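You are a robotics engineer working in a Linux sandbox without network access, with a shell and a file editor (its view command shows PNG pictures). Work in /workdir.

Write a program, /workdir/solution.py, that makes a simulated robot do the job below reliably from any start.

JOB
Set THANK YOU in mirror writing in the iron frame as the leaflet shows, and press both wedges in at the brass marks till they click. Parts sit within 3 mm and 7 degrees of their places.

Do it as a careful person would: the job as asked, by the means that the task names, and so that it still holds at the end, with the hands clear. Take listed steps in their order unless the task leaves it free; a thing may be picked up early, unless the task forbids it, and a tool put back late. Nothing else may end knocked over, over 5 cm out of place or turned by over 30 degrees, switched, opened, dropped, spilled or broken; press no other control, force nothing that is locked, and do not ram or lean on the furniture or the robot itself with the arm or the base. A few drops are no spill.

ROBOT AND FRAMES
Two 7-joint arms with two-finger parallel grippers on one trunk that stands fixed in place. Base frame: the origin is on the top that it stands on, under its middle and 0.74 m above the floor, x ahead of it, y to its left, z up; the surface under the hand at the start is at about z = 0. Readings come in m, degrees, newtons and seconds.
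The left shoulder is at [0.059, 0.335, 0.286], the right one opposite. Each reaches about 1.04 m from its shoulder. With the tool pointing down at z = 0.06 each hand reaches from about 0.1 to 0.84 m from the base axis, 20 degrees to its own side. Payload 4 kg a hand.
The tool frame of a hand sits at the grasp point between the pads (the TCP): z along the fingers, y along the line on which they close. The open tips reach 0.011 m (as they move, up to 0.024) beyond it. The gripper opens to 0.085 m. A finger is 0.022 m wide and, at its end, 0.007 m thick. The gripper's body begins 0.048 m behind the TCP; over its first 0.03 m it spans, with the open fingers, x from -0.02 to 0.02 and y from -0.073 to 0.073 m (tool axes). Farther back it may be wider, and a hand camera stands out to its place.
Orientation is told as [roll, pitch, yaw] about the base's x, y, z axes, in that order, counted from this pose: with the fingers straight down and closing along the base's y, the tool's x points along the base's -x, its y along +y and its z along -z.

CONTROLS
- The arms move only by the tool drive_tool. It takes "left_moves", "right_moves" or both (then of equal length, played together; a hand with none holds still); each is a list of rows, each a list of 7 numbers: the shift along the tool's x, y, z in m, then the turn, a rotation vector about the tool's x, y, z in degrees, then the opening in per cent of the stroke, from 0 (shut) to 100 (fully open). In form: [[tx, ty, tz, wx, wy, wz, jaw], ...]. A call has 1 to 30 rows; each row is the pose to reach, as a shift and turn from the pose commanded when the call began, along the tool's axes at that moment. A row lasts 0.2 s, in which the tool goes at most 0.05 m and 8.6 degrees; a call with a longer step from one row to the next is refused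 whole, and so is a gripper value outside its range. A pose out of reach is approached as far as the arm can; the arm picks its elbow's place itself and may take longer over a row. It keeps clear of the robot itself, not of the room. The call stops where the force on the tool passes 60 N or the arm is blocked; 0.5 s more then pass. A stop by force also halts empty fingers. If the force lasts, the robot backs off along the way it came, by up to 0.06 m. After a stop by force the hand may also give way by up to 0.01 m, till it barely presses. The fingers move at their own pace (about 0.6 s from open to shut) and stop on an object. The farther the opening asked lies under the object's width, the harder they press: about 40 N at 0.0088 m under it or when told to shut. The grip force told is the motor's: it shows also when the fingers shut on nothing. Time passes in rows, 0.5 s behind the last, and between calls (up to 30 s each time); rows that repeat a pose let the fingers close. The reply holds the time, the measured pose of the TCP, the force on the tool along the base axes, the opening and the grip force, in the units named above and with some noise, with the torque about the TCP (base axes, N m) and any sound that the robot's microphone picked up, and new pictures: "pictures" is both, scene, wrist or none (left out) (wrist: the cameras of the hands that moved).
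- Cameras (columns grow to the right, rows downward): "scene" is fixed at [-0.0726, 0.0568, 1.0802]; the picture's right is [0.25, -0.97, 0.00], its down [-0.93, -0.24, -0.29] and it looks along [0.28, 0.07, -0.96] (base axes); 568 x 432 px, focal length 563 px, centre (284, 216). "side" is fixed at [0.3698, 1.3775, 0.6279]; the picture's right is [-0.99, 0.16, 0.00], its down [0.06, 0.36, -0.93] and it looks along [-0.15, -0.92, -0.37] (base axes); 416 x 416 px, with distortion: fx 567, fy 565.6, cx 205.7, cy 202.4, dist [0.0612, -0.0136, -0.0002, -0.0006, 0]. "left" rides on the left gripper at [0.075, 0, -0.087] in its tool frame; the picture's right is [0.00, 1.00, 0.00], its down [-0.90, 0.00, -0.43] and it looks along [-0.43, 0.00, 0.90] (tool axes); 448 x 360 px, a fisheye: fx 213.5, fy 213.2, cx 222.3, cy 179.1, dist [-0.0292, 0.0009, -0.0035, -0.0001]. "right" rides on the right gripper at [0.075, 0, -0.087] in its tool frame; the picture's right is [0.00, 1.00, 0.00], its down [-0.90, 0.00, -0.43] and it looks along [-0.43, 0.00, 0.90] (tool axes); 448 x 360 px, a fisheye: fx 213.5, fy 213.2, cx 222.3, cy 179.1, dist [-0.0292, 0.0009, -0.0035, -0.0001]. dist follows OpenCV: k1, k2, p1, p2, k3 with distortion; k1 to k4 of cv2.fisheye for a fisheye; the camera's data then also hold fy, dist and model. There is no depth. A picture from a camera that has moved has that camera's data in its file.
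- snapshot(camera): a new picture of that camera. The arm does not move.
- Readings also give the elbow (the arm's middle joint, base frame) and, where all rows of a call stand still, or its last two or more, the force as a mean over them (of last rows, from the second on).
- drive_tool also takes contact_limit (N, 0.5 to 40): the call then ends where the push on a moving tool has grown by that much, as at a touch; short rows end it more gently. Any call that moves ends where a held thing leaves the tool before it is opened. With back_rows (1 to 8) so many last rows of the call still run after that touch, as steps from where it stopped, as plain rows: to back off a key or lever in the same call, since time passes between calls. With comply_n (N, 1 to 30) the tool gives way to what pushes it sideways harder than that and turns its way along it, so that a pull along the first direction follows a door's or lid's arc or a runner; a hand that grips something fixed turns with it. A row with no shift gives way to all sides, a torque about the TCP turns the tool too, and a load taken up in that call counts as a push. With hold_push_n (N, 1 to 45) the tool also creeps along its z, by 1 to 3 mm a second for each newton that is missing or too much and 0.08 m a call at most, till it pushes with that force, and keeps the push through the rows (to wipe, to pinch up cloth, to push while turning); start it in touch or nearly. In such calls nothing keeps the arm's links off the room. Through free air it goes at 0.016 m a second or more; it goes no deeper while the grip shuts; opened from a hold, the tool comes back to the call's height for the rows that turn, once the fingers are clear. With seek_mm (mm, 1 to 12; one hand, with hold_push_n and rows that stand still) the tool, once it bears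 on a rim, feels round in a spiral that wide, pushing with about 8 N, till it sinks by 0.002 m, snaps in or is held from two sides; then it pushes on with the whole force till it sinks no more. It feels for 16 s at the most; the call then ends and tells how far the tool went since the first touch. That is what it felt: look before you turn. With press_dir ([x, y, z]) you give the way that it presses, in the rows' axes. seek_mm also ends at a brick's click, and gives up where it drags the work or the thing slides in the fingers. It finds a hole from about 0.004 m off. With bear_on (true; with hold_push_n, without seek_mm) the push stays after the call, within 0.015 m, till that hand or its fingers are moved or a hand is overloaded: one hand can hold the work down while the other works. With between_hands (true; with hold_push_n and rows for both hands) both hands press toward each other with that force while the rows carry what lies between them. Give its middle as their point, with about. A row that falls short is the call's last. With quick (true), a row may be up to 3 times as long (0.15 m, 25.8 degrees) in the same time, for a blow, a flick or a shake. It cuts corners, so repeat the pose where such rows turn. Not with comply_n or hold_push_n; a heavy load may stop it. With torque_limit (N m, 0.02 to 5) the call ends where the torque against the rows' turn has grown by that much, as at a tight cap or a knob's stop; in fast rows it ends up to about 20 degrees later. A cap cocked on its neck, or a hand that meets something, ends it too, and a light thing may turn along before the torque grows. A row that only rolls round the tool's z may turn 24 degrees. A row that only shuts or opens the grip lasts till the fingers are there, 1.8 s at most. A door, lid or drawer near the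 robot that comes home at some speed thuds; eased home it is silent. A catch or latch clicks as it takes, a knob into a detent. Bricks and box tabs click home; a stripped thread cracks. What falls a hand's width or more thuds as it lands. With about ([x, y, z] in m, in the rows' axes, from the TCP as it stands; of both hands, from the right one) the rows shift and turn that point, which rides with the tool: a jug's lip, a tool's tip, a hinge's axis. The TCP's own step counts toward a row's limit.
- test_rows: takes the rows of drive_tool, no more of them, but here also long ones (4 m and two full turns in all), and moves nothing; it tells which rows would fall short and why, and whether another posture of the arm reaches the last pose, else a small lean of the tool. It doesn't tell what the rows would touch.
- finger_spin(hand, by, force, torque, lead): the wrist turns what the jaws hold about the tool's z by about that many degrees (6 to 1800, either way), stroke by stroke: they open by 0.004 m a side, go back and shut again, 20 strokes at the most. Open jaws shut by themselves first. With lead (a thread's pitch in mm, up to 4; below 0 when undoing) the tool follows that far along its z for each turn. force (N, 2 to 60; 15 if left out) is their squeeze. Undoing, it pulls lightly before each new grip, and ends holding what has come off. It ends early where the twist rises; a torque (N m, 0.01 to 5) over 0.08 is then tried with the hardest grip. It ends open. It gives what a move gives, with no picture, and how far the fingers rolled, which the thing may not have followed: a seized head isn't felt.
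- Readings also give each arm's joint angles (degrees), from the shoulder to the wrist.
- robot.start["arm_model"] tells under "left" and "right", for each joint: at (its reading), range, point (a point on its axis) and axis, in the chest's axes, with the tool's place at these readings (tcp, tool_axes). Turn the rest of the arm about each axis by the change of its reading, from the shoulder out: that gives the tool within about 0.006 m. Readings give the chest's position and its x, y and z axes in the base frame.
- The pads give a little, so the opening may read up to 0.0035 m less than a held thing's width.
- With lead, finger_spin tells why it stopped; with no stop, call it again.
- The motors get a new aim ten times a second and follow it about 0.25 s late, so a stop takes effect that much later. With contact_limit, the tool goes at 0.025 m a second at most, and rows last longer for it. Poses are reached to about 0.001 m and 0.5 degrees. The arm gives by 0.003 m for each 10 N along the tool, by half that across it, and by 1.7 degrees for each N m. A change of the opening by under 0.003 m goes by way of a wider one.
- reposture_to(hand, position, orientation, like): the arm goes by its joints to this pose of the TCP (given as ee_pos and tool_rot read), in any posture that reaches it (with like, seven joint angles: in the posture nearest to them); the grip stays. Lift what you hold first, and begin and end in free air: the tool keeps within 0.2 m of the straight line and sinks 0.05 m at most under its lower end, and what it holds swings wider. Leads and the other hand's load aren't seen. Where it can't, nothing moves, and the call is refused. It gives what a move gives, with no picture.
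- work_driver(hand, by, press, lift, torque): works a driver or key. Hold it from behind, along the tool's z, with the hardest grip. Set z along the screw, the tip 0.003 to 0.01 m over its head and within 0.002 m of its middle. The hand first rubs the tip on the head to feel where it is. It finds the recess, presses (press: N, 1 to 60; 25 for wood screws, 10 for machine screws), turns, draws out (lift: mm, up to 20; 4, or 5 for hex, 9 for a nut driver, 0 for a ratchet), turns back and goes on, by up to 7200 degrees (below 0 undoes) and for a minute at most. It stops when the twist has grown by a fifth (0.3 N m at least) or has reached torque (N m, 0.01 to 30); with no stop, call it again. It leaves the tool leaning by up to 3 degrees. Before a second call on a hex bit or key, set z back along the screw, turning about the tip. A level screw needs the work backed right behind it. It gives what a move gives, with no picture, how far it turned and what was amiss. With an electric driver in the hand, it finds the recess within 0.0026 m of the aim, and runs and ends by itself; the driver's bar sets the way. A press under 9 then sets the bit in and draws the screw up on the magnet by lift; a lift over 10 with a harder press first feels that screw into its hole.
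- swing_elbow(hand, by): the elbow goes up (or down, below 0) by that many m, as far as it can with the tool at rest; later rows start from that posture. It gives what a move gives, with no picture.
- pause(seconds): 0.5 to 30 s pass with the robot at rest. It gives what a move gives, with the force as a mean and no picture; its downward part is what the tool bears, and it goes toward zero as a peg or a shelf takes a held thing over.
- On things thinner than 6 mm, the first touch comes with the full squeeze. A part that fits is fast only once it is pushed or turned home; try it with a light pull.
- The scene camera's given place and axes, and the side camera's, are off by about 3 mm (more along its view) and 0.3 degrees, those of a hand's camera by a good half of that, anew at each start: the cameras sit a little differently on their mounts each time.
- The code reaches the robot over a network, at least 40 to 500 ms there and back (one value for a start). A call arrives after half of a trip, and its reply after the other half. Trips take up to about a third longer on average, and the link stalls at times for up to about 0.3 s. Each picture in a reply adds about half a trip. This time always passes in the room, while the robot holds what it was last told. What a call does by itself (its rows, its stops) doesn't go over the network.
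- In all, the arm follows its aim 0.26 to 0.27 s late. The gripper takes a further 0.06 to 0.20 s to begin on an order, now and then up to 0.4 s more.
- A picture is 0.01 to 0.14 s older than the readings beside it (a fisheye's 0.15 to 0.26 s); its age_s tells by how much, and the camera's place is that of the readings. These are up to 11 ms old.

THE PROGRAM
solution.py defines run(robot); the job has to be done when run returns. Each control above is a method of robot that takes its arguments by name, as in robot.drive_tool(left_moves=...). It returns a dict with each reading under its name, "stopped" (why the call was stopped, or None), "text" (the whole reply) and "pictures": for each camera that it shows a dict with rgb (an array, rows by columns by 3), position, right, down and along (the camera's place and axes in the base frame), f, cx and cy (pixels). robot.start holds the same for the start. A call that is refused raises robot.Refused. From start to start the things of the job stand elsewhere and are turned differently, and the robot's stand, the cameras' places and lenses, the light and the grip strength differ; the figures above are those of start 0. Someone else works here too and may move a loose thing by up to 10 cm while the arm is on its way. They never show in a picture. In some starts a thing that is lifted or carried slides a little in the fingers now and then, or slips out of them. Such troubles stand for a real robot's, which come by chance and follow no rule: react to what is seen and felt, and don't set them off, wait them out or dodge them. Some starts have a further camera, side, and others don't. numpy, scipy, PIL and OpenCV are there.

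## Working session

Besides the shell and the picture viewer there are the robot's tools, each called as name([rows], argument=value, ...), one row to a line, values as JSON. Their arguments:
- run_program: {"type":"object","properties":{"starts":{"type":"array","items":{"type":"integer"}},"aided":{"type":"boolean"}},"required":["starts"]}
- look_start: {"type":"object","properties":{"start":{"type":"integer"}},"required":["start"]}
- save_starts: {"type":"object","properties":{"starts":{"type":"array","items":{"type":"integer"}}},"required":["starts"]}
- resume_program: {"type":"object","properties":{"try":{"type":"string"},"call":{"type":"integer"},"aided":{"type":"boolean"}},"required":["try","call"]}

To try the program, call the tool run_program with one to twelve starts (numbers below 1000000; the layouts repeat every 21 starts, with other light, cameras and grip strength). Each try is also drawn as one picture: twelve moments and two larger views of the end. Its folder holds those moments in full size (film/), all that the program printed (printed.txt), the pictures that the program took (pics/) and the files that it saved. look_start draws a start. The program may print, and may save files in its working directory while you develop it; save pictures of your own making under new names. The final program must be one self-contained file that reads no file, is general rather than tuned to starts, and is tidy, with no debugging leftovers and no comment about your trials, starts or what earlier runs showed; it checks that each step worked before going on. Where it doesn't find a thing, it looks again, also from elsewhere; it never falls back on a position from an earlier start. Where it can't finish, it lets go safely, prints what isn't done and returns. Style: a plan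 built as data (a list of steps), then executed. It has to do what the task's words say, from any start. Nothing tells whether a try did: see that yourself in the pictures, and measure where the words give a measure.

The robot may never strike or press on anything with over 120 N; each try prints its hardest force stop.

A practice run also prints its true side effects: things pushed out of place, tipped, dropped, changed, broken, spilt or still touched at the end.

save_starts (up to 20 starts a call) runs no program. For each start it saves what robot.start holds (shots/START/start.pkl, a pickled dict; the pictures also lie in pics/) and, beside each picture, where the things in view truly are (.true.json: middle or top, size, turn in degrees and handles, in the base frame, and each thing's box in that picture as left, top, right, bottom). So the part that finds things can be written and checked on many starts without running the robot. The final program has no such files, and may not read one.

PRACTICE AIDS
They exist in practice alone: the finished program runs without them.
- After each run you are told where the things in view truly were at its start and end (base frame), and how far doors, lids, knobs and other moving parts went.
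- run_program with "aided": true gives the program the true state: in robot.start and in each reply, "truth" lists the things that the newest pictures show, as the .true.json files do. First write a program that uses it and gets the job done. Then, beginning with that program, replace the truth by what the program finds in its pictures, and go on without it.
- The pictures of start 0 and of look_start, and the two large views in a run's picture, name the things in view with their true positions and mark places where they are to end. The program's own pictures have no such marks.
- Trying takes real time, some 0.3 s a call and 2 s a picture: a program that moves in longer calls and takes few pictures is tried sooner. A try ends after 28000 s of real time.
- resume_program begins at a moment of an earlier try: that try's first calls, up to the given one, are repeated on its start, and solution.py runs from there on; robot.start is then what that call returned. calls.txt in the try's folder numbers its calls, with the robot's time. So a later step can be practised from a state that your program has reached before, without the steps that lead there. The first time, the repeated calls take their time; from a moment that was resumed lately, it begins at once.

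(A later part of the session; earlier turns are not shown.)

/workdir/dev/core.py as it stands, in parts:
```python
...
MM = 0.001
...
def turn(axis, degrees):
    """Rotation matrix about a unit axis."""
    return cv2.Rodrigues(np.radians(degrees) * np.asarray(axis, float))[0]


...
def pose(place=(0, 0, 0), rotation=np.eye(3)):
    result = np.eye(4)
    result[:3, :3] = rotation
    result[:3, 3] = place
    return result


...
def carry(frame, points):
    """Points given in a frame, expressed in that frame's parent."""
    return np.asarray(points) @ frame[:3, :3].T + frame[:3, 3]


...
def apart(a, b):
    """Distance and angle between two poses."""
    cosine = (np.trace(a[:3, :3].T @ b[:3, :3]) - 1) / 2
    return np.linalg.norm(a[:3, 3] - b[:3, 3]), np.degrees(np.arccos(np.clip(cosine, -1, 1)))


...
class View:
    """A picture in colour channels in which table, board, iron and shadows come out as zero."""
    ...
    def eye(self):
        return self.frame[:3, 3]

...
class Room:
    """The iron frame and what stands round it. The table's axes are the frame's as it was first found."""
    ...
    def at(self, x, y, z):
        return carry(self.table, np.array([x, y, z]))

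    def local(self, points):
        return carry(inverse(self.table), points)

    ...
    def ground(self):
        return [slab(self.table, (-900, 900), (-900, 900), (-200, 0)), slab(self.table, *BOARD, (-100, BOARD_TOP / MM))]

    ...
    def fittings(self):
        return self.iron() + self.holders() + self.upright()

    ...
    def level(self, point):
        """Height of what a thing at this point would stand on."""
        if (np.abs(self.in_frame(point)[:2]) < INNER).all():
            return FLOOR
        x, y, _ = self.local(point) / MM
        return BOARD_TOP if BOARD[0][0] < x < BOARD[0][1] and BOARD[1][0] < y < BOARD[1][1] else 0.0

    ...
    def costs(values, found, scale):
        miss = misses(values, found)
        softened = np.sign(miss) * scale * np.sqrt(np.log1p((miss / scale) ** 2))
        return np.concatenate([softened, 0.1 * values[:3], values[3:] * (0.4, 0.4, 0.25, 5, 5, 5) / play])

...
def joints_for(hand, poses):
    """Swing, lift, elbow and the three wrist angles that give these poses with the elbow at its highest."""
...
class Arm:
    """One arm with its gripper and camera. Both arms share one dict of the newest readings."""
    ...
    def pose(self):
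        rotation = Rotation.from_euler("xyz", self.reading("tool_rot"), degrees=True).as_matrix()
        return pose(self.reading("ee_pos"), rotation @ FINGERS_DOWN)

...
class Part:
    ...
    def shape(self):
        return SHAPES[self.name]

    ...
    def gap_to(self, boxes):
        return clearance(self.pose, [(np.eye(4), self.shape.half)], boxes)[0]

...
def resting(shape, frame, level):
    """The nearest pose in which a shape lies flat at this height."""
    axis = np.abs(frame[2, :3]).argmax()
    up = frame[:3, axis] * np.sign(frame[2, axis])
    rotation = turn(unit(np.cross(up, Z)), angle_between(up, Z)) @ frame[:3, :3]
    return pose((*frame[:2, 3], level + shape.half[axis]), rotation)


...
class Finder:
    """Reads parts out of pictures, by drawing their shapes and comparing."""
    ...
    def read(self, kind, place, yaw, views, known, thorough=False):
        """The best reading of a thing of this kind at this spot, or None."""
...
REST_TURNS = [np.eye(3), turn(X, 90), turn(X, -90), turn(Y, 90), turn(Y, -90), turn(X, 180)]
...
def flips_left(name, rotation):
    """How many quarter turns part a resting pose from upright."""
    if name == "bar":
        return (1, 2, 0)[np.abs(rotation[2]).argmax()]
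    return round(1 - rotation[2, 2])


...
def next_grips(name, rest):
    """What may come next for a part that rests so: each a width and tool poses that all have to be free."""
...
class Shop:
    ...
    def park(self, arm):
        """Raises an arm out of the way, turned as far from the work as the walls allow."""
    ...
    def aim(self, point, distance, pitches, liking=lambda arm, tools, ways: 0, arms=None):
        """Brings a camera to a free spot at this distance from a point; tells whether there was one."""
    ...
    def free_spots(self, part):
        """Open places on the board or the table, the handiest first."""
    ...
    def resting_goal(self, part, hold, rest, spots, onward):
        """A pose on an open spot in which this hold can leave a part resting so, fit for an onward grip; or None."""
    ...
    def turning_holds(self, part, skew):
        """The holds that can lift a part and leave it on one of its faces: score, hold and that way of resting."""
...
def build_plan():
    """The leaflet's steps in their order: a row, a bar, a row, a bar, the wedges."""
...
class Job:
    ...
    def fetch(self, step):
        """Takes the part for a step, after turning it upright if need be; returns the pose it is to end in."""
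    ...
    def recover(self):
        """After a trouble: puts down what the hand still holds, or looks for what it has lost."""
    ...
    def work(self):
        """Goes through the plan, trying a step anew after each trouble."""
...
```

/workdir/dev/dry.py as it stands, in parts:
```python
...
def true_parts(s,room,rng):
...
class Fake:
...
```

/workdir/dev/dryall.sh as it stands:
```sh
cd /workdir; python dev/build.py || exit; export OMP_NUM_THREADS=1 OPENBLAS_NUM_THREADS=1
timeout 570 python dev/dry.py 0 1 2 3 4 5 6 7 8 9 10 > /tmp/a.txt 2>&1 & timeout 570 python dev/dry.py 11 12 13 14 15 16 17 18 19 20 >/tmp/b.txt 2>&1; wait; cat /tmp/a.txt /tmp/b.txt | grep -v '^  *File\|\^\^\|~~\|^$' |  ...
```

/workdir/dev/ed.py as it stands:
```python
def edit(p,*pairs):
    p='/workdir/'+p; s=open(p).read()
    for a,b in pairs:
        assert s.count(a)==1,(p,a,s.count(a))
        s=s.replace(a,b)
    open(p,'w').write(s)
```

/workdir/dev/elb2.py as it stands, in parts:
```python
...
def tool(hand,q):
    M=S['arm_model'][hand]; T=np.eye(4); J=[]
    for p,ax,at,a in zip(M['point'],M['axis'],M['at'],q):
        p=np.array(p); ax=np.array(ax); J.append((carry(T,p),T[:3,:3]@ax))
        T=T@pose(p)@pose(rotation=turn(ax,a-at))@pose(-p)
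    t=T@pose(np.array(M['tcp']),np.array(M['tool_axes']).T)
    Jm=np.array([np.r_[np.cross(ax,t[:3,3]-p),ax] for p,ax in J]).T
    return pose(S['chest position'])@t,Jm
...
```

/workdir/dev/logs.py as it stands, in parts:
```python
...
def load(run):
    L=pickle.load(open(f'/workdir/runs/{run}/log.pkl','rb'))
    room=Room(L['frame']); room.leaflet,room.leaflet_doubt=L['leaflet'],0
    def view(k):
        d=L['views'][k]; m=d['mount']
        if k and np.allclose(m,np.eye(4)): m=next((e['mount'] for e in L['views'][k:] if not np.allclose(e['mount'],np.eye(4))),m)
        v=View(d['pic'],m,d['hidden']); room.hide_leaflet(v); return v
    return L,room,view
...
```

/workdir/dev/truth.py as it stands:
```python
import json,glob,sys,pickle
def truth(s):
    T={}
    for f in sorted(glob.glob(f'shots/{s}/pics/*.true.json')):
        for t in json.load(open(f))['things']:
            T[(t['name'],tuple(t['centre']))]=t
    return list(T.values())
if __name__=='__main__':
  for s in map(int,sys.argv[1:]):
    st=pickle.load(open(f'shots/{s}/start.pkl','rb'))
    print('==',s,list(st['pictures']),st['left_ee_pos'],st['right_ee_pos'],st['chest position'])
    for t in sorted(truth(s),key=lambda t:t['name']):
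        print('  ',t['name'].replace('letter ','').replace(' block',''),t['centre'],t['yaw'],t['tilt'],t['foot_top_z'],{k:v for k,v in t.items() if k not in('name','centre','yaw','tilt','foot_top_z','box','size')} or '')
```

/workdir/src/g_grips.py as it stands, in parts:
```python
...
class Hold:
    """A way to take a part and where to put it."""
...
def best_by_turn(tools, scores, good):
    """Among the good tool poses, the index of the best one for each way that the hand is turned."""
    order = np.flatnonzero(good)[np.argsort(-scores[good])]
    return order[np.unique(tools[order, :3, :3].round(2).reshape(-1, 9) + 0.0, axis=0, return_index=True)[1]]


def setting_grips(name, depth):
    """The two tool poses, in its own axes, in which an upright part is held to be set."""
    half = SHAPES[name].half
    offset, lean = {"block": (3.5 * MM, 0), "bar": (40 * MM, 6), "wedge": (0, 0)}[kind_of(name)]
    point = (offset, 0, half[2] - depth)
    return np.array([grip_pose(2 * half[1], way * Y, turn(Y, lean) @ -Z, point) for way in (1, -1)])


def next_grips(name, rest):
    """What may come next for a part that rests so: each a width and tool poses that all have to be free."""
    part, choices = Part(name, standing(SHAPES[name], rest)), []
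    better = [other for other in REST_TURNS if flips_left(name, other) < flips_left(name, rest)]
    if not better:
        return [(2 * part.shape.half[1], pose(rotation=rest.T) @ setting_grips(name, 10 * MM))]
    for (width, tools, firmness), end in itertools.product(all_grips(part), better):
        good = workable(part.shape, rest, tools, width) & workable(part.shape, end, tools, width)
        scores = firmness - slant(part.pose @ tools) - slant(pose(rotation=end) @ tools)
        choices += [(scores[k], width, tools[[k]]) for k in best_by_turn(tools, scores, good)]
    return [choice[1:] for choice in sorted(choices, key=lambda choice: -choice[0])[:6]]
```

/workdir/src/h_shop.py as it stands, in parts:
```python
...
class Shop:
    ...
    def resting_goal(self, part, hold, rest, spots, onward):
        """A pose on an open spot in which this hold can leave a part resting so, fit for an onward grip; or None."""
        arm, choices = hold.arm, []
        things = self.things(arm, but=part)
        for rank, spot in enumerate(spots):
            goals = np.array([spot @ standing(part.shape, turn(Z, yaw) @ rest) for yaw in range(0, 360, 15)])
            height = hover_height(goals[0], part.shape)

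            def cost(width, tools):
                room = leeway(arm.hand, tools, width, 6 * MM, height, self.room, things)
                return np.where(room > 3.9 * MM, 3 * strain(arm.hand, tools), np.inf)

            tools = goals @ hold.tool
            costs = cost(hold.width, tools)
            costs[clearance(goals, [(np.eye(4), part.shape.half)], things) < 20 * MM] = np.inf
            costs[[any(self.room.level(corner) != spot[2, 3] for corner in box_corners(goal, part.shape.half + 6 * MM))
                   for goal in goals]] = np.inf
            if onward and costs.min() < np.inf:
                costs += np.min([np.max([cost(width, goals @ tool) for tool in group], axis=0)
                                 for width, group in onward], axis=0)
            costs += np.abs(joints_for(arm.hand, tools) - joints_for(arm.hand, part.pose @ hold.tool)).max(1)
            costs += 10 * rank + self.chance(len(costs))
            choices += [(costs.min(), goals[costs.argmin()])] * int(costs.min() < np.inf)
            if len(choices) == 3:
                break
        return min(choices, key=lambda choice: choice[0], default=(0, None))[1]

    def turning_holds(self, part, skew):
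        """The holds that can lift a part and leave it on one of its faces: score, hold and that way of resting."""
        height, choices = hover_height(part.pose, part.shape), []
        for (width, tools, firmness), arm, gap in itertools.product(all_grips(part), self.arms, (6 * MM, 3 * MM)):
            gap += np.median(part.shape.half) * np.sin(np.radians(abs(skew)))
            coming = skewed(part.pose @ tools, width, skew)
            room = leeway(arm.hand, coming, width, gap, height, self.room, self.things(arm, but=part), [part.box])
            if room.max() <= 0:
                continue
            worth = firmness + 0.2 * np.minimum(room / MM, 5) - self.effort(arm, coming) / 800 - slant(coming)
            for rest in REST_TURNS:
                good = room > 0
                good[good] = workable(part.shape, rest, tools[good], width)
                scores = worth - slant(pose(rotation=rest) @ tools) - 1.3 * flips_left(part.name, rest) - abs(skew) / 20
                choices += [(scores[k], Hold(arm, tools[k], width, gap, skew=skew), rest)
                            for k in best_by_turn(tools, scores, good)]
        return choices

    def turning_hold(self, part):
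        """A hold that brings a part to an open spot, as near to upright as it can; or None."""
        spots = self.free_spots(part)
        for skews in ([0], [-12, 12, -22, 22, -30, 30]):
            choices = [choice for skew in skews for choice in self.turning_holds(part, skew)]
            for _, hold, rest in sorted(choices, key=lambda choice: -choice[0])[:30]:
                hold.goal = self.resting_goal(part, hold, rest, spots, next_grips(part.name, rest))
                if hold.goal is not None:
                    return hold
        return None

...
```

View /tmp/ends.png

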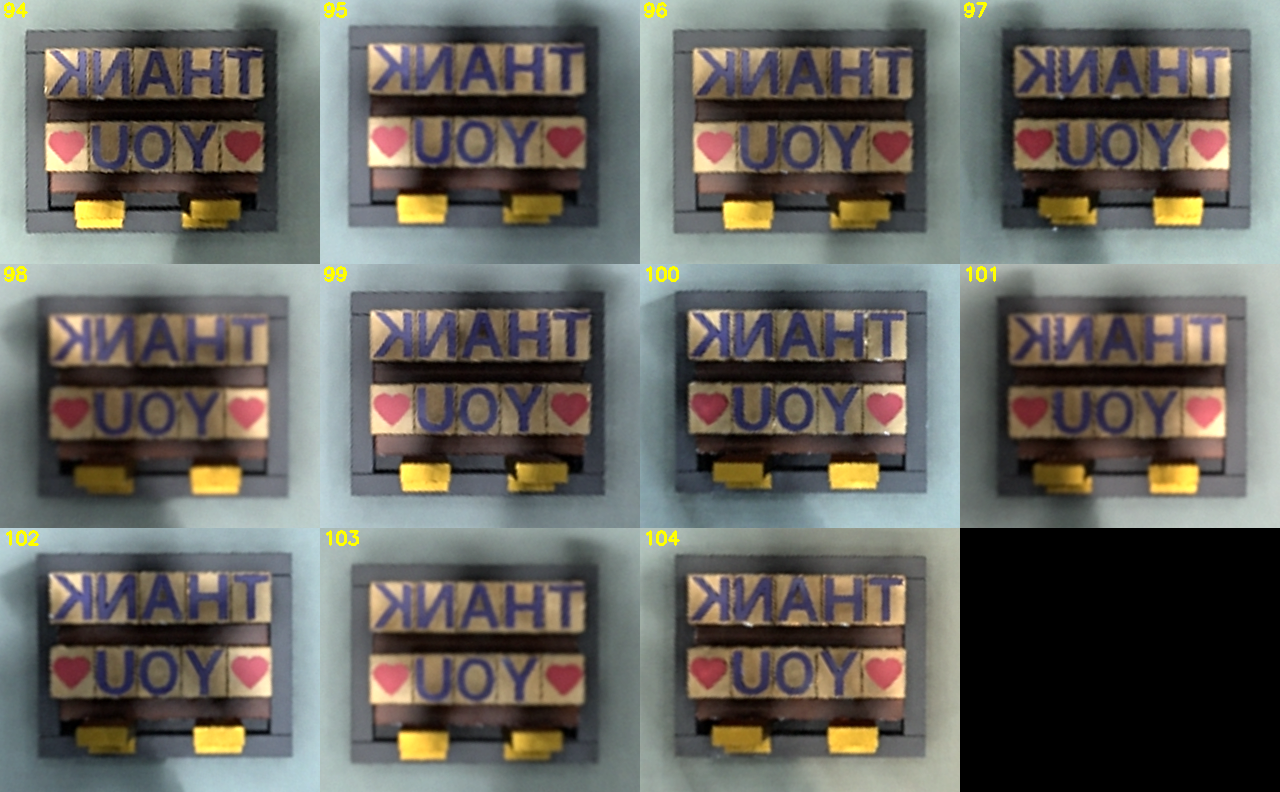

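View /tmp/k104.png

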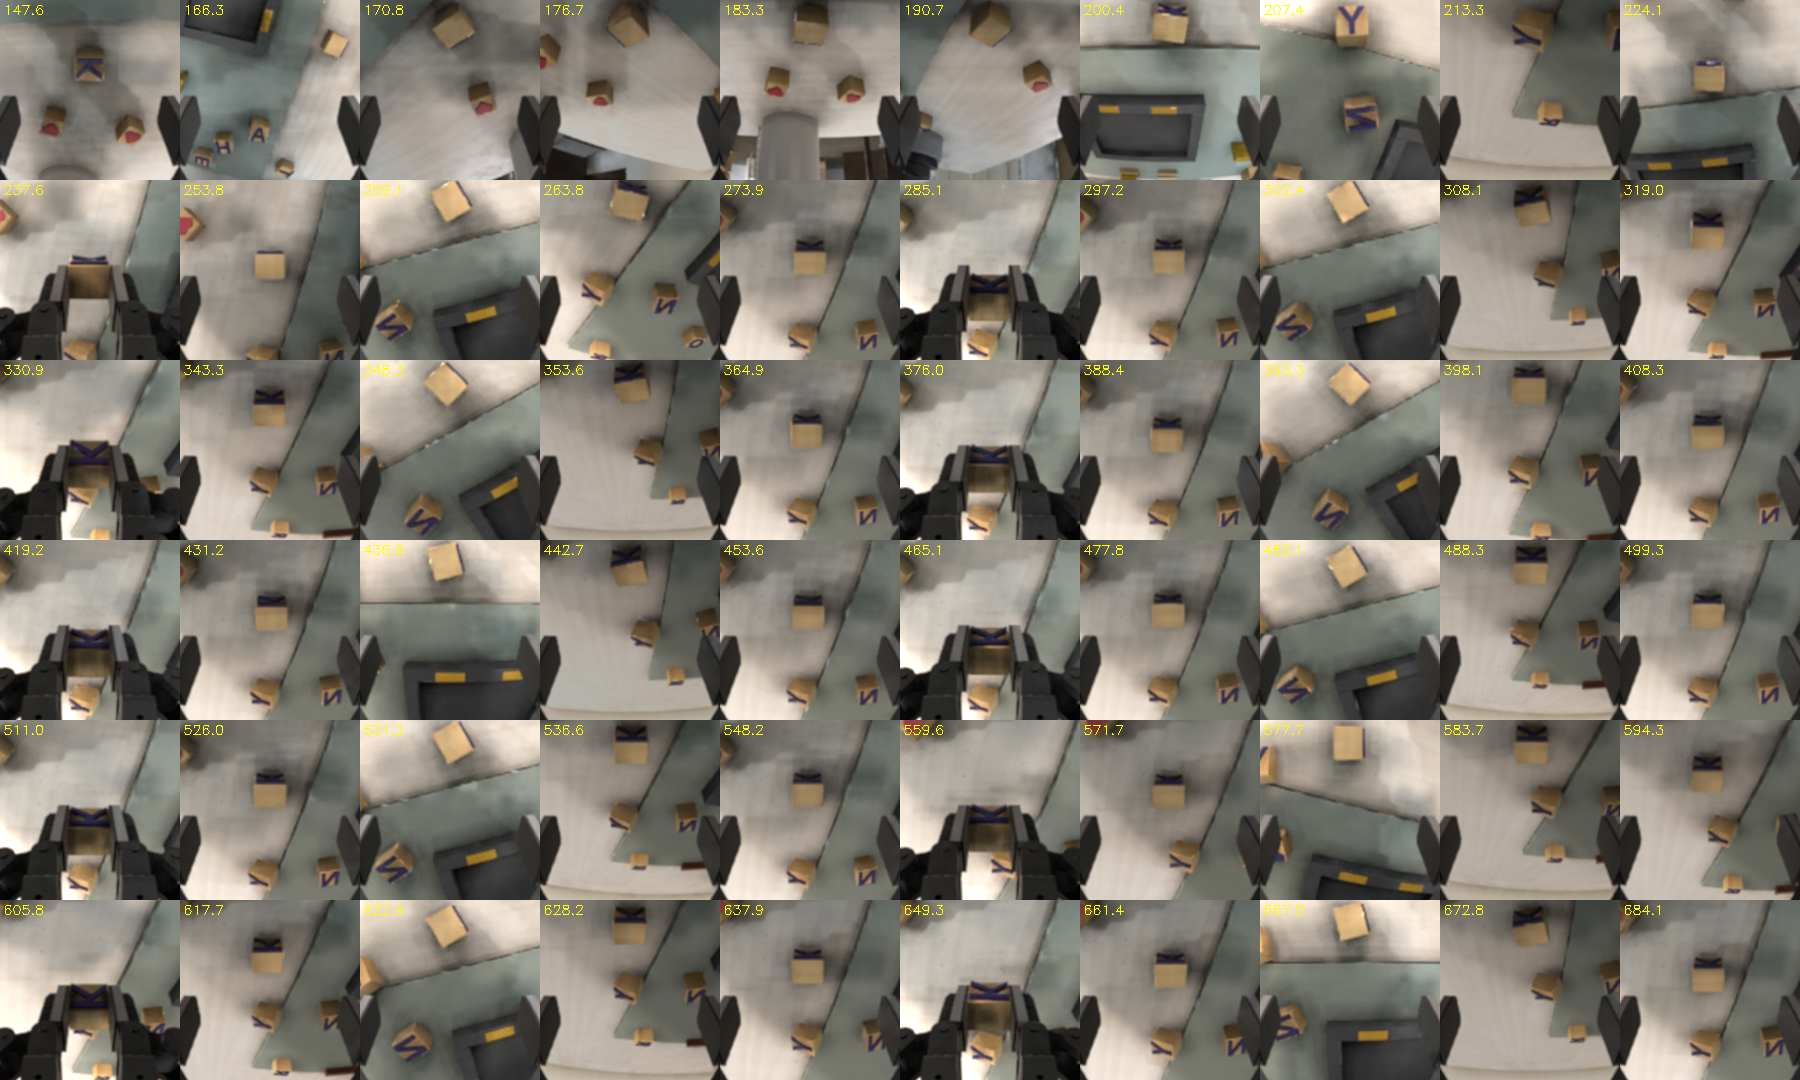

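```bash
cd /workdir && cat dev/dry.py | cut -c1-260
```

```text
"""kinematic dry run: true places stand in for the pictures; tests the planning only"""
import sys,time,pickle,traceback,os; sys.path.insert(0,'/workdir/dev'); os.chdir('/workdir')
import core as C
from core import *
from truth import truth
from geo import work
def nm(t):
    n=t['name']; return n[7].upper() if n.startswith('letter') else 'heart' if 'heart' in n else 'bar' if 'bar' in n else 'wedge' if 'wedge' in n else None
def true_parts(s,room,rng):
    out=[]; T={}
    for q in (s,s+21,s-21):
        if 0<=q<=25 and q==s:
            for t in truth(q):
                if nm(t): T[nm(t),round(t['centre'][0],2),round(t['centre'][1],2)]=t
    for t in T.values():
        n=nm(t); S=SHAPES[n]; c=np.array(t['centre'],float); h=t['foot_top_z'][1]-t['foot_top_z'][0]; R=turn(Z,t['yaw'])
        if t['tilt']>=87:
            ax=np.argmin(np.abs(2*S.half[:2]-h)); R=R@turn(Y if ax==0 else X,rng.choice([-90,90]))
            out.append(Part(n,resting(S,pose(c,R),room.level(c)),.1,True,1))
        elif t['tilt']>2:
            best=None
            for a in range(0,360,5):
              for yaw in (range(0,360,5) if t['tilt']>45 else [t['yaw']]):
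                Q=turn(turn(Z,a)@X,t['tilt'])@turn(Z,yaw); F=pose(c,Q)
                gaps=np.sort([clearance(F,[(np.eye(4),S.half)],[o])[0] for o in room.ground()])
                e=abs(2*np.abs(Q[2])@S.half-h)+np.abs(gaps).sum()+1e-4*abs(wrap(heading(Q[:,0])-t['yaw']))
                if best is None or e<best[0]: best=e,F
            out.append(Part(n,best[1],.1,False,1))
        else: out.append(Part(n,resting(S,pose(c,R),room.level(c)),.1,True,1))
    return out
class Fake:
    class Refused(Exception): pass
    def __init__(s,start):
        s.start=start; s.R={k:v for k,v in start.items()}; s.t=0; s.job=None; s.bumps=[]
    def joints(s,h,T):
        j=joints_for(h,T)[0]; sg=1 if h=='left' else -1
        s.R[h+'_joint angles']=[0,j[1],0,j[2],0,j[4],sg*j[5]]
        s.R[h+'_elbow']=SHOULDERS[h]+UPPER_ARM*Rotation.from_euler('ZY',j[:2],degrees=True).apply(Z)
    def drive_tool(s,contact_limit=None,**k):
        h='left' if 'left_moves' in k else 'right'; rows=k[h+'_moves']; shop=s.job.shop; arm=shop.arms[h=='right']; T0=arm.pose; prev=T0; stop=None
        assert 1<=len(rows)<=30
        for r in rows:
            T=T0@pose(r[:3],Rotation.from_rotvec(r[3:6],degrees=True).as_matrix()); d,a=apart(prev,T)
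            assert d<=.05 and a<=8.6,(d,a)
            if contact_limit and arm.load and clearance(T,[(arm.grip,arm.load.shape.half)],shop.room.ground())[0]<0: stop='touch'; break
            if not contact_limit and not s.setting:
                world=(shop.room.ground()+shop.room.fittings())+[p.box for p in s.parts if p is not s.held]
                g=clearance(T,arm.boxes(),world)[0]
                if g<-1.5*MM and arm.width>4*MM and len(rows)>1: 
                    k=np.argmin([clearance(T,arm.boxes(),[w])[0] for w in world]); b=np.argmin([clearance(T,[x],[world[k]])[0] for x in arm.boxes()])
                    s.bumps.append(f"{g*1e3:.0f}:box{b}:obs{k-len((shop.room.ground()+shop.room.fittings()))}:"+'/'.join(f.name for f in traceback.extract_stack()[-7:-3]))
            prev=T; s.t+=.2
        s.t+=.8
        s.R[h+'_ee_pos']=prev[:3,3]; s.R[h+'_tool_rot']=Rotation.from_matrix(prev[:3,:3]@FINGERS_DOWN).as_euler('xyz',degrees=True); s.joints(h,prev)
        w=rows[-1][6]/100*STROKE
        if w<1e-3 and s.held is None and not s.setting:
            dist=lambda p:np.linalg.norm(np.maximum(np.abs(carry(inverse(p.pose)@prev,(0,0,.024)))-p.shape.half,0)); near=min(s.parts,key=dist)
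            if dist(near)<.01: s.held=near; s.rel=inverse(prev)@near.pose; s.fresh=True
        if s.held is not None:
            if arm.load and s.fresh: s.rel=arm.grip.copy(); s.fresh=False
            s.held.pose=prev@s.rel
            if w<1e-3: w=2*s.held.shape.half[np.abs(s.rel[1,:3]).argmax()]
            else:
                p=s.held; p.pose=resting(p.shape,p.pose,shop.room.level(p.place)); p.flat=True; s.held=None
        s.R[h+'_width']=w; s.R['stopped']=stop
        return dict(s.R)
    def reposture_to(s,hand,**k): return s.swing_elbow(hand,0)
    def swing_elbow(s,hand,by): s.joints(hand,s.job.shop.arms[hand=='right'].pose); return dict(s.R)
def dry(st,seed=0,verbose=False):
    start=pickle.load(open(f'shots/{st}/start.pkl','rb')); F=Fake(start); F.held=None; F.setting=False
    job=F.job=Job(F,build_plan()); shop=job.shop; o,U,V=work(st); shop.room=room=Room(pose(o,np.column_stack([U,V,Z])))
    L=[t for t in truth(st) if 'leaflet' in t['name']]
    room.leaflet=pose(np.array([*L[0]['centre'][:2],0]),turn(Z,L[0]['yaw']))@pose((0,-.098,0)) if L else room.frame@pose((0,.177,0)); room.leaflet_doubt=0
    F.parts=true_parts(st,room,np.random.default_rng(seed)); log=[]; flips=[]
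    def say(*a):
        log.append(' '.join(map(str,a)))
        if verbose: print(*a)
    C.print=say
    class Fi:
        reread=Finder.reread; seat=lambda s,shape,frame: Finder(room).seat(shape,frame)
        def read(s,kind,place,yaw,views,known,thorough=False):
            p=min(F.parts,key=lambda p:np.linalg.norm(p.place-place)); return replace(p,pose=p.pose.copy())
        def refit(s,part,view,known): return replace(part,misfit=.1)
        def discover(s,colours,views,known): return [replace(p,pose=p.pose.copy()) for p in F.parts if all(np.linalg.norm(p.place-k.place)>.008 for k in known)]
    shop.finder=Fi()
    class Vw:
        def __init__(s,arm): s.eye=carry(arm.pose,arm.lens)
    def look(self): F.t+=1; return Vw(self)
    Arm.look=look; room.hide_leaflet=lambda v:None; room.locate_leaflet=lambda v:True; shop.check_grip=lambda *a:None
    shop.calibrate=lambda arm:(shop.aim(room.at(0,0,RIM),.17,[0],arms=[arm]),(room.frame,[]))[1]; shop.follow_frame=lambda v:None; C.ColourMap=lambda *a:None; job.press_bar=job.press_wedge=lambda s:None; Arm.rest=lambda s:None
    pd=shop.put_down; th=shop.turning_hold
    def thold(part):
        h=th(part)
        if verbose: print('  hold',part.name,np.round(room.local(part.place),3),'up',np.round(part.pose[2,:3],1),'signdir',np.round(part.pose[:3,2]@room.frame[:3,:3],1),h and (h.arm.hand,round(h.width*1e3),round(h.gap*1e3),h.skew,np.round(h.tool[:3,2],2),np.ro
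        return h
    shop.turning_hold=thold
    def put(goal,*a):
        r=pd(goal,*a); flips.append(shop.parts[-1].name); 
        if verbose: print('  put',shop.parts[-1].name,np.round(room.local(goal[:3,3]),3),'tilt',round(shop.parts[-1].tilt))
        if len(flips)>14 or flips[-7:]==flips[-1:]*7: raise RuntimeError('loop '+' '.join(flips))
        return r
    shop.put_down=put
    def setter(step,goal):
        shop.bring(goal,40*MM); arm=shop.arm; F.setting=True
        arm.move(goal@inverse(arm.grip)); g=clearance(arm.pose,hand_boxes(arm.width+4*MM),room.fittings())[0]
        if g<0: say('tight',step,round(g*1e3,1))
        part=shop.let_go(2*MM); F.setting=False; return part
    for a in ('set_block','close_row','set_bar','set_wedge'): setattr(job,a,setter)
    t=time.time(); ok=True
    try:
        shop.park(min(shop.arms,key=lambda arm:np.linalg.norm(arm.pose[:3,3]-SHOULDERS[arm.hand]))); shop.survey()
        job.work(); ok=len(job.done)==14; job.end()
    except Exception as e: ok=False; log.append(traceback.format_exc()[-(900 if verbose else 200):])
    print(st,'OK ' if ok else 'BAD',len(F.parts),f'sim {F.t:.0f} cpu {time.time()-t:.0f}','flips',' '.join(flips),'bumps',F.bumps[-2:],*['\n     '+l for l in dict.fromkeys(log)][:5],flush=True)
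    return job,F
if __name__=='__main__':
    a=[x for x in sys.argv[1:] if x.isdigit()]
    for st in (map(int,a) if a else range(21)): dry(st,int(os.environ.get('SEED',0)),'v' in sys.argv)
```

```bash
cd /workdir && cat > /tmp/k104b.py <<'EOF'
import sys,glob,json; sys.path.insert(0,'/workdir/dev')
from core import *
from PIL import Image
d='/workdir/runs/031_start104'
fs=sorted(glob.glob(d+'/pics/*.json'),key=lambda p:int(p.split('/')[-1].split('_')[0]))
times=[float(l.split()[1]) for l in open(d+'/calls.txt') if 'snapshot' in l]
fs=fs[-len(times):]
room=Room(pose((.346,-.136,0),turn(Z,-45)))
def view(t):
    f=fs[int(np.argmin(np.abs(np.array(times)-t)))]; pic=json.load(open(f)); pic['rgb']=np.array(Image.open(f[:-5]+'.png').convert('RGB')); return View(pic),f
F=Finder(room)
for ts in ((259.1,263.8,273.9),(348.3,353.6,364.9),(622.9,628.2,637.9)):
    vs=[view(t)[0] for t in ts]
    v=vs[0]; way=v.frame[:3,2]; 
    # aim point: 0.165 along a ray 11 deg above the axis
    best=None
    for a in np.arange(10,26,4):
        w=v.frame[:3,:3]@turn(X,a)@Z; p=v.eye+w*(0.012-v.eye[2])/w[2]
        r=F.read('block',p,0,vs,[],True)
        if r and (best is None or r.misfit<best.misfit): best=r
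    print(ts,[view(t)[1][-14:] for t in ts],best.name,np.round(room.local(best.place)*1e3,1),round(best.misfit,2),np.round(best.pose,3).tolist())
for t in times:
    if 130<t<900:
        v,f=view(t); print(f"{t:.0f}{f.split('_')[-1][0]}",np.round(room.local(v.eye)*1e3).astype(int).tolist(),np.round(room.table[:3,:3].T@v.frame[:3,2],1).tolist(),end=' | ') if t<330 or t>660 else 0
EOF
python /tmp/k104b.py
```

```text
(259.1, 263.8, 273.9) ['/153_left.json', '/157_left.json', '/160_left.json'] R [  25.9 -141.    10.5] 0.04 [[0.0, -0.503, -0.864, 0.265], [0.0, -0.864, 0.503, -0.254], [-1.0, 0.0, 0.0, 0.01], [0.0, 0.0, 0.0, 1.0]]
(348.3, 353.6, 364.9) ['/208_left.json', '/212_left.json', '/215_left.json'] R [  26.1 -142.1   10.5] 0.08 [[0.0, 0.514, -0.858, 0.264], [0.0, 0.858, 0.514, -0.255], [1.0, 0.0, 0.0, 0.01], [0.0, 0.0, 0.0, 1.0]]
(622.9, 628.2, 637.9) ['/371_left.json', '/374_left.json', '/378_left.json'] K [  43.  -142.    11.5] 0.08 [[0.0, 0.498, -0.867, 0.276], [0.0, 0.867, 0.498, -0.267], [1.0, 0.0, 0.0, 0.012], [0.0, 0.0, 0.0, 1.0]]
148l [-28, -67, 179] [-0.0, -0.4, -0.9] | 166l [1, -42, 246] [-0.3, -0.1, -0.9] | 171l [11, -81, 163] [-0.4, -0.4, -0.8] | 177l [-107, -58, 140] [0.5, -0.5, -0.6] | 183l [-36, -26, 141] [0.0, -0.8, -0.6] | 191l [55, -78, 140] [-0.7, -0.4, -0.6] | 200l [-34, -197, 161] [0.0, 0.6, -0.8] | 207l [127, -120, 178] [-0.1, 0.2, -1.0] | 213l [23, -152, 138] [0.7, 0.2, -0.6] | 224l [-40, -174, 194] [0.0, 0.2, -1.0] | 238l [-13, -151, 183] [0.2, 0.1, -1.0] | 254l [2, -148, 198] [0.1, 0.0, -1.0] | 259l [30, -135, 175] [0.0, 0.2, -1.0] | 264l [-27, -172, 161] [0.5, 0.3, -0.8] | 274l [-54, -163, 168] [0.4, 0.1, -0.9] | 285l [-53, -162, 157] [0.4, 0.1, -0.9] | 297l [-52, -162, 170] [0.4, 0.1, -0.9] | 302l [30, -136, 175] [0.0, 0.2, -1.0] | 308l [-75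, -143, 139] [0.8, -0.0, -0.6] | 319l [-66, -167, 148] [0.6, 0.2, -0.8] | 661l [-30, -161, 167] [0.4, 0.1, -0.9] | 667l [46, -135, 178] [-0.0, 0.2, -1.0] | 673l [-61, -141, 140] [0.8, 0.0, -0.6] | 684l [-35, -160, 170] [0.4, 0.1, -0.9] | 696l [-51, -162, 160] [0.4, 0.1, -0.9] | 710l [-57, -164, 168] [0.4, 0.1, -0.9] | 717l [28, -135, 174] [-0.1, 0.2, -1.0] | 723l [-73, -141, 140] [0.8, 0.0, -0.6] | 734l [-50, -162, 169] [0.4, 0.1, -0.9] | 753l [28, -62, 160] [0.0, -0.4, -0.9] | 765l [27, -62, 170] [-0.0, -0.4, -0.9] | 771l [-5, -83, 162] [0.3, -0.5, -0.8] | 776l [54, -40, 140] [-0.2, -0.7, -0.6] | 792l [27, -117, 196] [-0.0, -0.3, -0.9] | 810l [-123, 110, 89] [0.0, -0.9, -0.3] | 822l [-120, 108, 101] [-0.0, -0.9, -0.3] | 827l [-122, 56, 189] [-0.0, -0.4, -0.9] | 843l [33, 29, 180] [-0.4, -0.0, -0.9] | 860l [35, 29, 195] [-0.4, -0.0, -0.9] | 867l [69, 14, 187] [0.2, -0.4, -0.9] | 883l [58, 28, 177] [-0.4, -0.0, -0.9] | 
```

```bash
cd /workdir && cat > dev/t104.py <<'EOF'
import sys; sys.path.insert(0,'/workdir/dev')
from dry import *
def setup(st,seed=0):
    start=pickle.load(open(f'shots/{st}/start.pkl','rb')); F=Fake(start); F.held=None; F.setting=False
    job=F.job=Job(F,build_plan()); shop=job.shop; o,U,V=work(st); shop.room=room=Room(pose(o,np.column_stack([U,V,Z])))
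    L=[t for t in truth(st) if 'leaflet' in t['name']]
    room.leaflet=pose(np.array([*L[0]['centre'][:2],0]),turn(Z,L[0]['yaw']))@pose((0,-.098,0)) if L else room.frame@pose((0,.177,0)); room.leaflet_doubt=0
    F.parts=true_parts(st,room,np.random.default_rng(seed)); shop.finder=Finder(room)
    shop.parts=[replace(p,pose=p.pose.copy()) for p in F.parts]; shop.surveyed=True
    shop.park(shop.arms[1]); return job,F
if __name__=='__main__':
    job,F=setup(20); shop=job.shop; room=shop.room
    k=next(p for p in shop.parts if p.name=='K')
    k.pose=np.array([[0.0, 0.498, -0.867, 0.265], [0.0, 0.867, 0.498, -0.254], [1.0, 0.0, 0.0, 0.0115], [0.0, 0.0, 0.0, 1.0]]); k.pose[:3,:3]=Rotation.from_matrix(k.pose[:3,:3]).as_matrix()
    next(p for p in F.parts if p.name=='K').pose=k.pose.copy()
    shop.aim(k.place,.165,(15,),arms=[shop.arms[0]])
    print([(p.name,np.round(room.local(p.place)[:2]*1e3).tolist()) for p in shop.parts])
    spots=shop.free_spots(k); print(len(spots),[np.round(room.local(s[:3,3])[:2]*1e3).astype(int).tolist() for s in spots])
    for sb in (0,1):
        shop.setbacks=sb
        ch=sorted(shop.turning_holds(k,0),key=lambda c:-c[0]); print(len(ch),'choices; upright ones',sum(flips_left('K',c[2])==0 for c in ch))
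        for n,(sc,h,rest) in enumerate(ch):
            if n<8 or flips_left('K',rest)==0:
                g=shop.resting_goal(k,h,rest,spots,next_grips('K',rest))
                print(n,round(sc,2),h.arm.hand,round(h.width*1e3),round(h.gap*1e3),np.round(h.tool[:3,2],2),np.round(h.tool[:3,0],1),flips_left('K',rest),g is not None and np.round(room.local(g[:3,3])*1e3))
EOF
python dev/t104.py
```

```text
[('T', [-241.0, -134.0]), ('H', [-205.0, -33.0]), ('A', [-168.0, -74.0]), ('N', [101.0, -56.0]), ('K', [26.0, -141.0]), ('bar', [-293.0, 72.0]), ('heart', [13.0, -224.0]), ('Y', [127.0, -121.0]), ('O', [149.0, 33.0]), ('U', [-168.0, 127.0]), ('heart', [-69.0, -209.0]), ('bar', [262.0, 81.0]), ('wedge', [-126.0, 37.0]), ('wedge', [30.0, 115.0]), ('R', [245.0, -66.0])]
45 [[15, -140], [-30, -140], [-75, -140], [60, -155], [90, -200], [-135, -155], [135, -200], [180, -35], [90, -245], [-150, -200], [210, -140], [180, -200], [135, -245], [-120, -20], [-105, -65], [-150, -245], [225, -185], [180, -245], [105, -5], [255, -140], [-195, -215], [-180, -170], [120, 85], [210, -5], [225, -230], [-195, 40], [-120, 85], [210, 40], [150, -65], [-195, -260], [270, -185], [300, -140], [270, -230], [-240, -230], [165, 85], [330, -50], [330, -95], [315, -185], [345, -5], [345, 40], [345, -140], [210, 85], [315, -230], [-345, 10], [345, 85]]
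64 choices; upright ones 2
0 1.58 left 25 6 [-0.87  0.   -0.5 ] [-0.5  0.   0.9] 0 False
1 1.18 left 25 3 [-0.87  0.   -0.5 ] [-0.5  0.   0.9] 0 False
2 0.59 left 25 6 [-1.  0. -0.] [-0.  0.  1.] 1 [  15. -140.   12.]
3 0.55 left 25 6 [-0.97  0.   -0.26] [-0.3  0.   1. ] 1 [  15. -140.   12.]
4 0.46 left 25 6 [-1.  0. -0.] [ 0.  0. -1.] 1 [  15. -140.   12.]
5 0.44 left 25 6 [-0.97  0.    0.26] [ 0.3 -0.   1. ] 1 [  15. -140.   12.]
6 0.43 left 25 6 [-0.87  0.   -0.5 ] [-0.5  0.   0.9] 1 [ -30. -140.   12.]
7 0.39 left 25 6 [-0.97  0.   -0.26] [ 0.3  0.  -1. ] 1 [  15. -140.   12.]
64 choices; upright ones 2
0 1.47 left 25 6 [-0.87  0.   -0.5 ] [-0.5  0.   0.9] 0 False
1 1.13 left 25 3 [-0.87  0.   -0.5 ] [-0.5  0.   0.9] 0 False
2 0.54 left 25 6 [-1.  0. -0.] [-0.  0.  1.] 1 [  15. -140.   12.]
3 0.53 left 25 6 [-0.97  0.   -0.26] [-0.3  0.   1. ] 1 [ -30. -140.   12.]
4 0.44 left 25 6 [-1.  0. -0.] [ 0.  0. -1.] 1 [  15. -140.   12.]
5 0.42 left 25 6 [-0.97  0.    0.26] [ 0.3 -0.   1. ] 1 [ -30. -140.   12.]
6 0.39 left 25 6 [-0.87  0.   -0.5 ] [-0.5  0.   0.9] 1 [ -30. -140.   12.]
7 0.35 left 25 6 [-0.97  0.   -0.26] [ 0.3  0.  -1. ] 1 [  15. -140.   12.]
```

```bash
cd /workdir && cat > dev/t_loop.py <<'EOF'
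"""moves needed to fetch a part dropped at random on the full table"""
import sys; sys.path.insert(0,'/workdir/dev')
from t104 import *
def trial(st,seed,fixed=None):
    rng=np.random.default_rng(seed); job,F=setup(st,seed); shop=job.shop; room=shop.room
    name=rng.choice(['K','K','K','N','bar','wedge']) if fixed is None else 'K'
    same=[p for p in F.parts if p.name==name]; k=same[0]
    for p in same[1:]: F.parts.remove(p)
    while fixed is None:
        place=room.at(rng.uniform(-.3,.3),rng.uniform(-.25,.08),0)
        k.pose=resting(k.shape,pose(place,turn(Z,rng.uniform(0,360))@REST_TURNS[rng.integers(1,3 if name=='bar' else 6)]),room.level(place)); k.flat=True
        if k.gap_to(room.fittings()+[p.box for p in F.parts if p is not k])>8*MM and k.gap_to(room.ground())>-.5*MM and np.linalg.norm(place)>.15: break
    if fixed is not None: k.pose=fixed
    shop.parts=[replace(p,pose=p.pose.copy(),studied=True) for p in F.parts]
    class Fi:
        reread=lambda s,part,*a,**k: replace(min(F.parts,key=lambda p:np.linalg.norm(p.place-part.place)))
        def refit(s,part,view,known): return replace(part,misfit=.1)
    shop.finder=Fi()
    class Vw:
        def __init__(s,arm): s.eye=carry(arm.pose,arm.lens)
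    Arm.look=lambda s:Vw(s); room.hide_leaflet=lambda v:None; shop.check_grip=lambda:None; Arm.rest=lambda s:None
    need=flips_left(name,k.pose[:3,:3]); n=[0]; mo=job.move_out
    def count(p):
        n[0]+=1
        if n[0]>6: raise RuntimeError('loop')
        return mo(p)
    job.move_out=count; t=time.time()
    try: job.fetch(next(s for s in job.plan if s.name==name)); r=str(n[0]-need)
    except Exception as e: r='['+str(e)[:22]+']'
    return f"{st}/{seed}{name[0]}:{r}",time.time()-t,F.bumps
if __name__=='__main__':
    a,b=map(int,sys.argv[1:3]); T=0
    if a==0:
        P=pose((.265,-.254,.0115),Rotation.from_matrix([[0.0, 0.498, -0.867], [0.0, 0.867, 0.498], [1.0, 0.0, 0.0]]).as_matrix()); print('case104',trial(20,0,P))
    hist={}
    for seed in range(a,b):
        r,t,bumps=trial(seed%21,seed); T+=t; x=r.split(':')[1]; hist[x]=hist.get(x,0)+1
        if x not in('0','1') or bumps: print(r,bumps[:1],flush=True)
    print(hist,f'cpu {T:.0f}')
EOF
export OMP_NUM_THREADS=1 OPENBLAS_NUM_THREADS=1; timeout 560 python dev/t_loop.py 0 60 > /tmp/a.txt 2>&1 & timeout 560 python dev/t_loop.py 60 120 > /tmp/b.txt 2>&1; wait; cat /tmp/a.txt /tmp/b.txt | cut -c1-200
```

```text
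case104 ('20/0K:1', 9.012515306472778, [])
6/6K:[there is no clear way ] []
{'1': 18, '0': 41, '[there is no clear way ]': 1} cpu 339
13/76N:[loop] []
{'0': 44, '1': 15, '[loop]': 1} cpu 409
```

```bash
cd /workdir && cat > /tmp/e4.py <<'EOF'
import sys; sys.path.insert(0, 'dev')
from ed import edit
edit('src/g_grips.py',
('''    """What may come next for a part that rests so: each a width and tool poses that all have to be free."""
''', '''    """What may come next for a part that rests so: each a width, tool poses that all have to be free,
    and how they leave it resting (None if they set it in the frame)."""
'''),
('''        return [(2 * part.shape.half[1], pose(rotation=rest.T) @ setting_grips(name, 10 * MM))]
''', '''        return [(2 * part.shape.half[1], pose(rotation=rest.T) @ setting_grips(name, 10 * MM), None)]
'''),
('''        choices += [(scores[k], width, tools[[k]]) for k in best_by_turn(tools, scores, good)]
''', '''        choices += [(scores[k], width, tools[[k]], end) for k in best_by_turn(tools, scores, good)]
'''))
edit('src/h_shop.py',
('''                                 for width, group in onward], axis=0)
''', '''                                 for width, group, _ in onward], axis=0)
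'''),
('''            if onward and costs.min() < np.inf:
''', '''            costs[[np.less(apart(goal, part.pose), (40 * MM, 40)).all() for goal in goals]] = np.inf
            if onward and costs.min() < np.inf:
'''),
('''        """A pose on an open spot in which this hold can leave a part resting so, fit for an onward grip; or None."""
''', '''        """A new pose on an open spot in which this hold can leave a part resting so, fit for an onward grip;
        or None."""
'''),
('''    def turning_holds(self, part, skew):
''', '''    def onward_grips(self, part, arm, rest, spots):
        """The grips that may follow once a part rests so, without those that would find no spot to put it down."""
        grips = next_grips(part.name, rest)
        return [(width, tools, end) for width, tools, end in grips if end is None or self.resting_goal(
            part, Hold(arm, tools[0], width, 0), end, spots, next_grips(part.name, end)) is not None] or grips

    def turning_holds(self, part, skew):
'''),
('''        spots = self.free_spots(part)
        for skews in ([0], [-12, 12, -22, 22, -30, 30]):
''', '''        spots, onward = self.free_spots(part), {}
        for skews in ([0], [-12, 12, -22, 22, -30, 30]):
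'''),
('''                hold.goal = self.resting_goal(part, hold, rest, spots, next_grips(part.name, rest))
''', '''                key = hold.arm, rest.tobytes()
                if key not in onward:
                    onward[key] = self.onward_grips(part, hold.arm, rest, spots)
                hold.goal = self.resting_goal(part, hold, rest, spots, onward[key])
'''))
EOF
python /tmp/e4.py && python dev/build.py && export OMP_NUM_THREADS=1 OPENBLAS_NUM_THREADS=1 && (timeout 1500 python dev/t_loop.py 0 60 > /tmp/a.txt 2>&1 & timeout 1500 python dev/t_loop.py 60 120 > /tmp/b.txt 2>&1; wait; cat /tmp/a.txt /tmp/b.txt | cut -c1-200)
```

```text
2266 lines
case104 ('20/0K:1', 9.990587949752808, [])
6/6K:[there is no clear way ] []
{'1': 19, '0': 40, '[there is no clear way ]': 1} cpu 437
{'0': 46, '1': 14} cpu 490
```

```bash
cd /workdir && cat > /tmp/t5.py <<'EOF'
import sys; sys.path.insert(0,'/workdir/dev')
from t_loop import *
rng=np.random.default_rng(1)
R0=Rotation.from_matrix([[0.0, 0.498, -0.867], [0.0, 0.867, 0.498], [1.0, 0.0, 0.0]]).as_matrix()
for i in range(8):
    P=pose((.265+rng.uniform(-.02,.012),-.254+rng.uniform(-.012,.02),.0115),turn(Z,rng.uniform(-12,12))@R0@turn(Z,180*(i%2))); print(trial(20,i,P)[0],end=' ',flush=True)
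EOF
cat > /tmp/t6.py <<'EOF'
import sys; sys.path.insert(0,'/workdir/dev')
import t_loop
from t_loop import *
old=Job.fetch
def f(self,step):
    for k in range(6):
        try: return old(self,step)
        except Trouble as e:
            s=self.shop; print(k,e,[x.name for x in traceback.extract_tb(e.__traceback__)][2:],np.round(s.room.local(s.arm.pose[:3,3])*1e3),s.arm.load and s.arm.load.name,np.round(joints_for(s.arm.hand,s.arm.pose)),[np.round(s.room.local(p.place)*1e3) for p in s.parts if p.name=='K']); s.setbacks+=1
            s.search=lambda *a,**k:None; self.recover()
Job.fetch=f
print(trial(6,6))
EOF
export OMP_NUM_THREADS=1 OPENBLAS_NUM_THREADS=1; python /tmp/t5.py > /tmp/a.txt 2>&1 & python /tmp/t6.py > /tmp/b.txt 2>&1; wait; cat /tmp/a.txt; echo; cat /tmp/b.txt
```

```text
20/0K:1 20/1K:1 20/2K:1 20/3K:1 20/4K:1 20/5K:1 20/6K:1 20/7K:1 
0 there is no clear way for the right hand ['count', 'move_out', 'take', 'approach', 'go', 'travel'] [439. 151. 548.] None [[  0.   9.  52.   0. 110.  -0.]] [array([-188.,  -86.,   22.])]
('6/6K:2', 16.108360290527344, [])
```

```bash
cd /workdir && bash dev/dryall.sh; awk 'length>120 {print FILENAME":"FNR": "$0}' src/*.py
```

```text
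2266 lines
0 OK  14 sim 546 cpu 21 flips N H H T U bumps []
1 OK  15 sim 553 cpu 28 flips T U U heart heart bumps []
2 OK  15 sim 548 cpu 21 flips T T heart Y bar bumps []
3 OK  15 sim 563 cpu 22 flips A A O wedge wedge bumps []
4 OK  15 sim 555 cpu 19 flips H T U Y bar bumps []
5 OK  14 sim 619 cpu 23 flips K N A U O wedge wedge bumps []
6 OK  16 sim 576 cpu 19 flips K A T bar wedge wedge bumps []
7 OK  14 sim 551 cpu 19 flips N N T O heart bumps []
8 OK  15 sim 654 cpu 28 flips K N N U bar bar wedge wedge bumps []
9 OK  15 sim 479 cpu 14 flips bar heart bar bumps []
10 OK  14 sim 596 cpu 21 flips K K N U wedge bumps []
11 OK  14 sim 600 cpu 23 flips K N N Y heart bar bumps []
12 OK  15 sim 540 cpu 21 flips K O heart heart bar bumps []
13 OK  14 sim 553 cpu 17 flips U O Y bar wedge bumps []
14 OK  15 sim 424 cpu 7 flips Y bumps []
15 OK  15 sim 560 cpu 20 flips K N heart U Y bumps []
16 OK  15 sim 479 cpu 9 flips N heart bar bumps []
17 OK  14 sim 488 cpu 11 flips U O wedge bumps []
18 OK  15 sim 509 cpu 18 flips K H H bar bumps []
19 OK  14 sim 624 cpu 28 flips N A U heart bar bar bar bumps []
20 OK  15 sim 547 cpu 13 flips T heart Y heart bar bumps []
```

```bash
cd /workdir && python dev/build.py final && cp solution.py dev/final_032.py && head -8 solution.py && tail -6 solution.py
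```

```text
2266 lines
"""Sets THANK YOU in mirror writing in the iron frame and presses both wedges home.

The hand cameras find the frame and the parts by drawing their shapes and comparing them with the pictures.
build_plan lists the steps; Job fetches each part, turns it upright if need be, sets it by touch and looks
whether it is in its place before it goes on.
"""
import copy
import itertools


def run(robot):
    job = Job(robot, build_plan())
    job.work()
    job.end()
```

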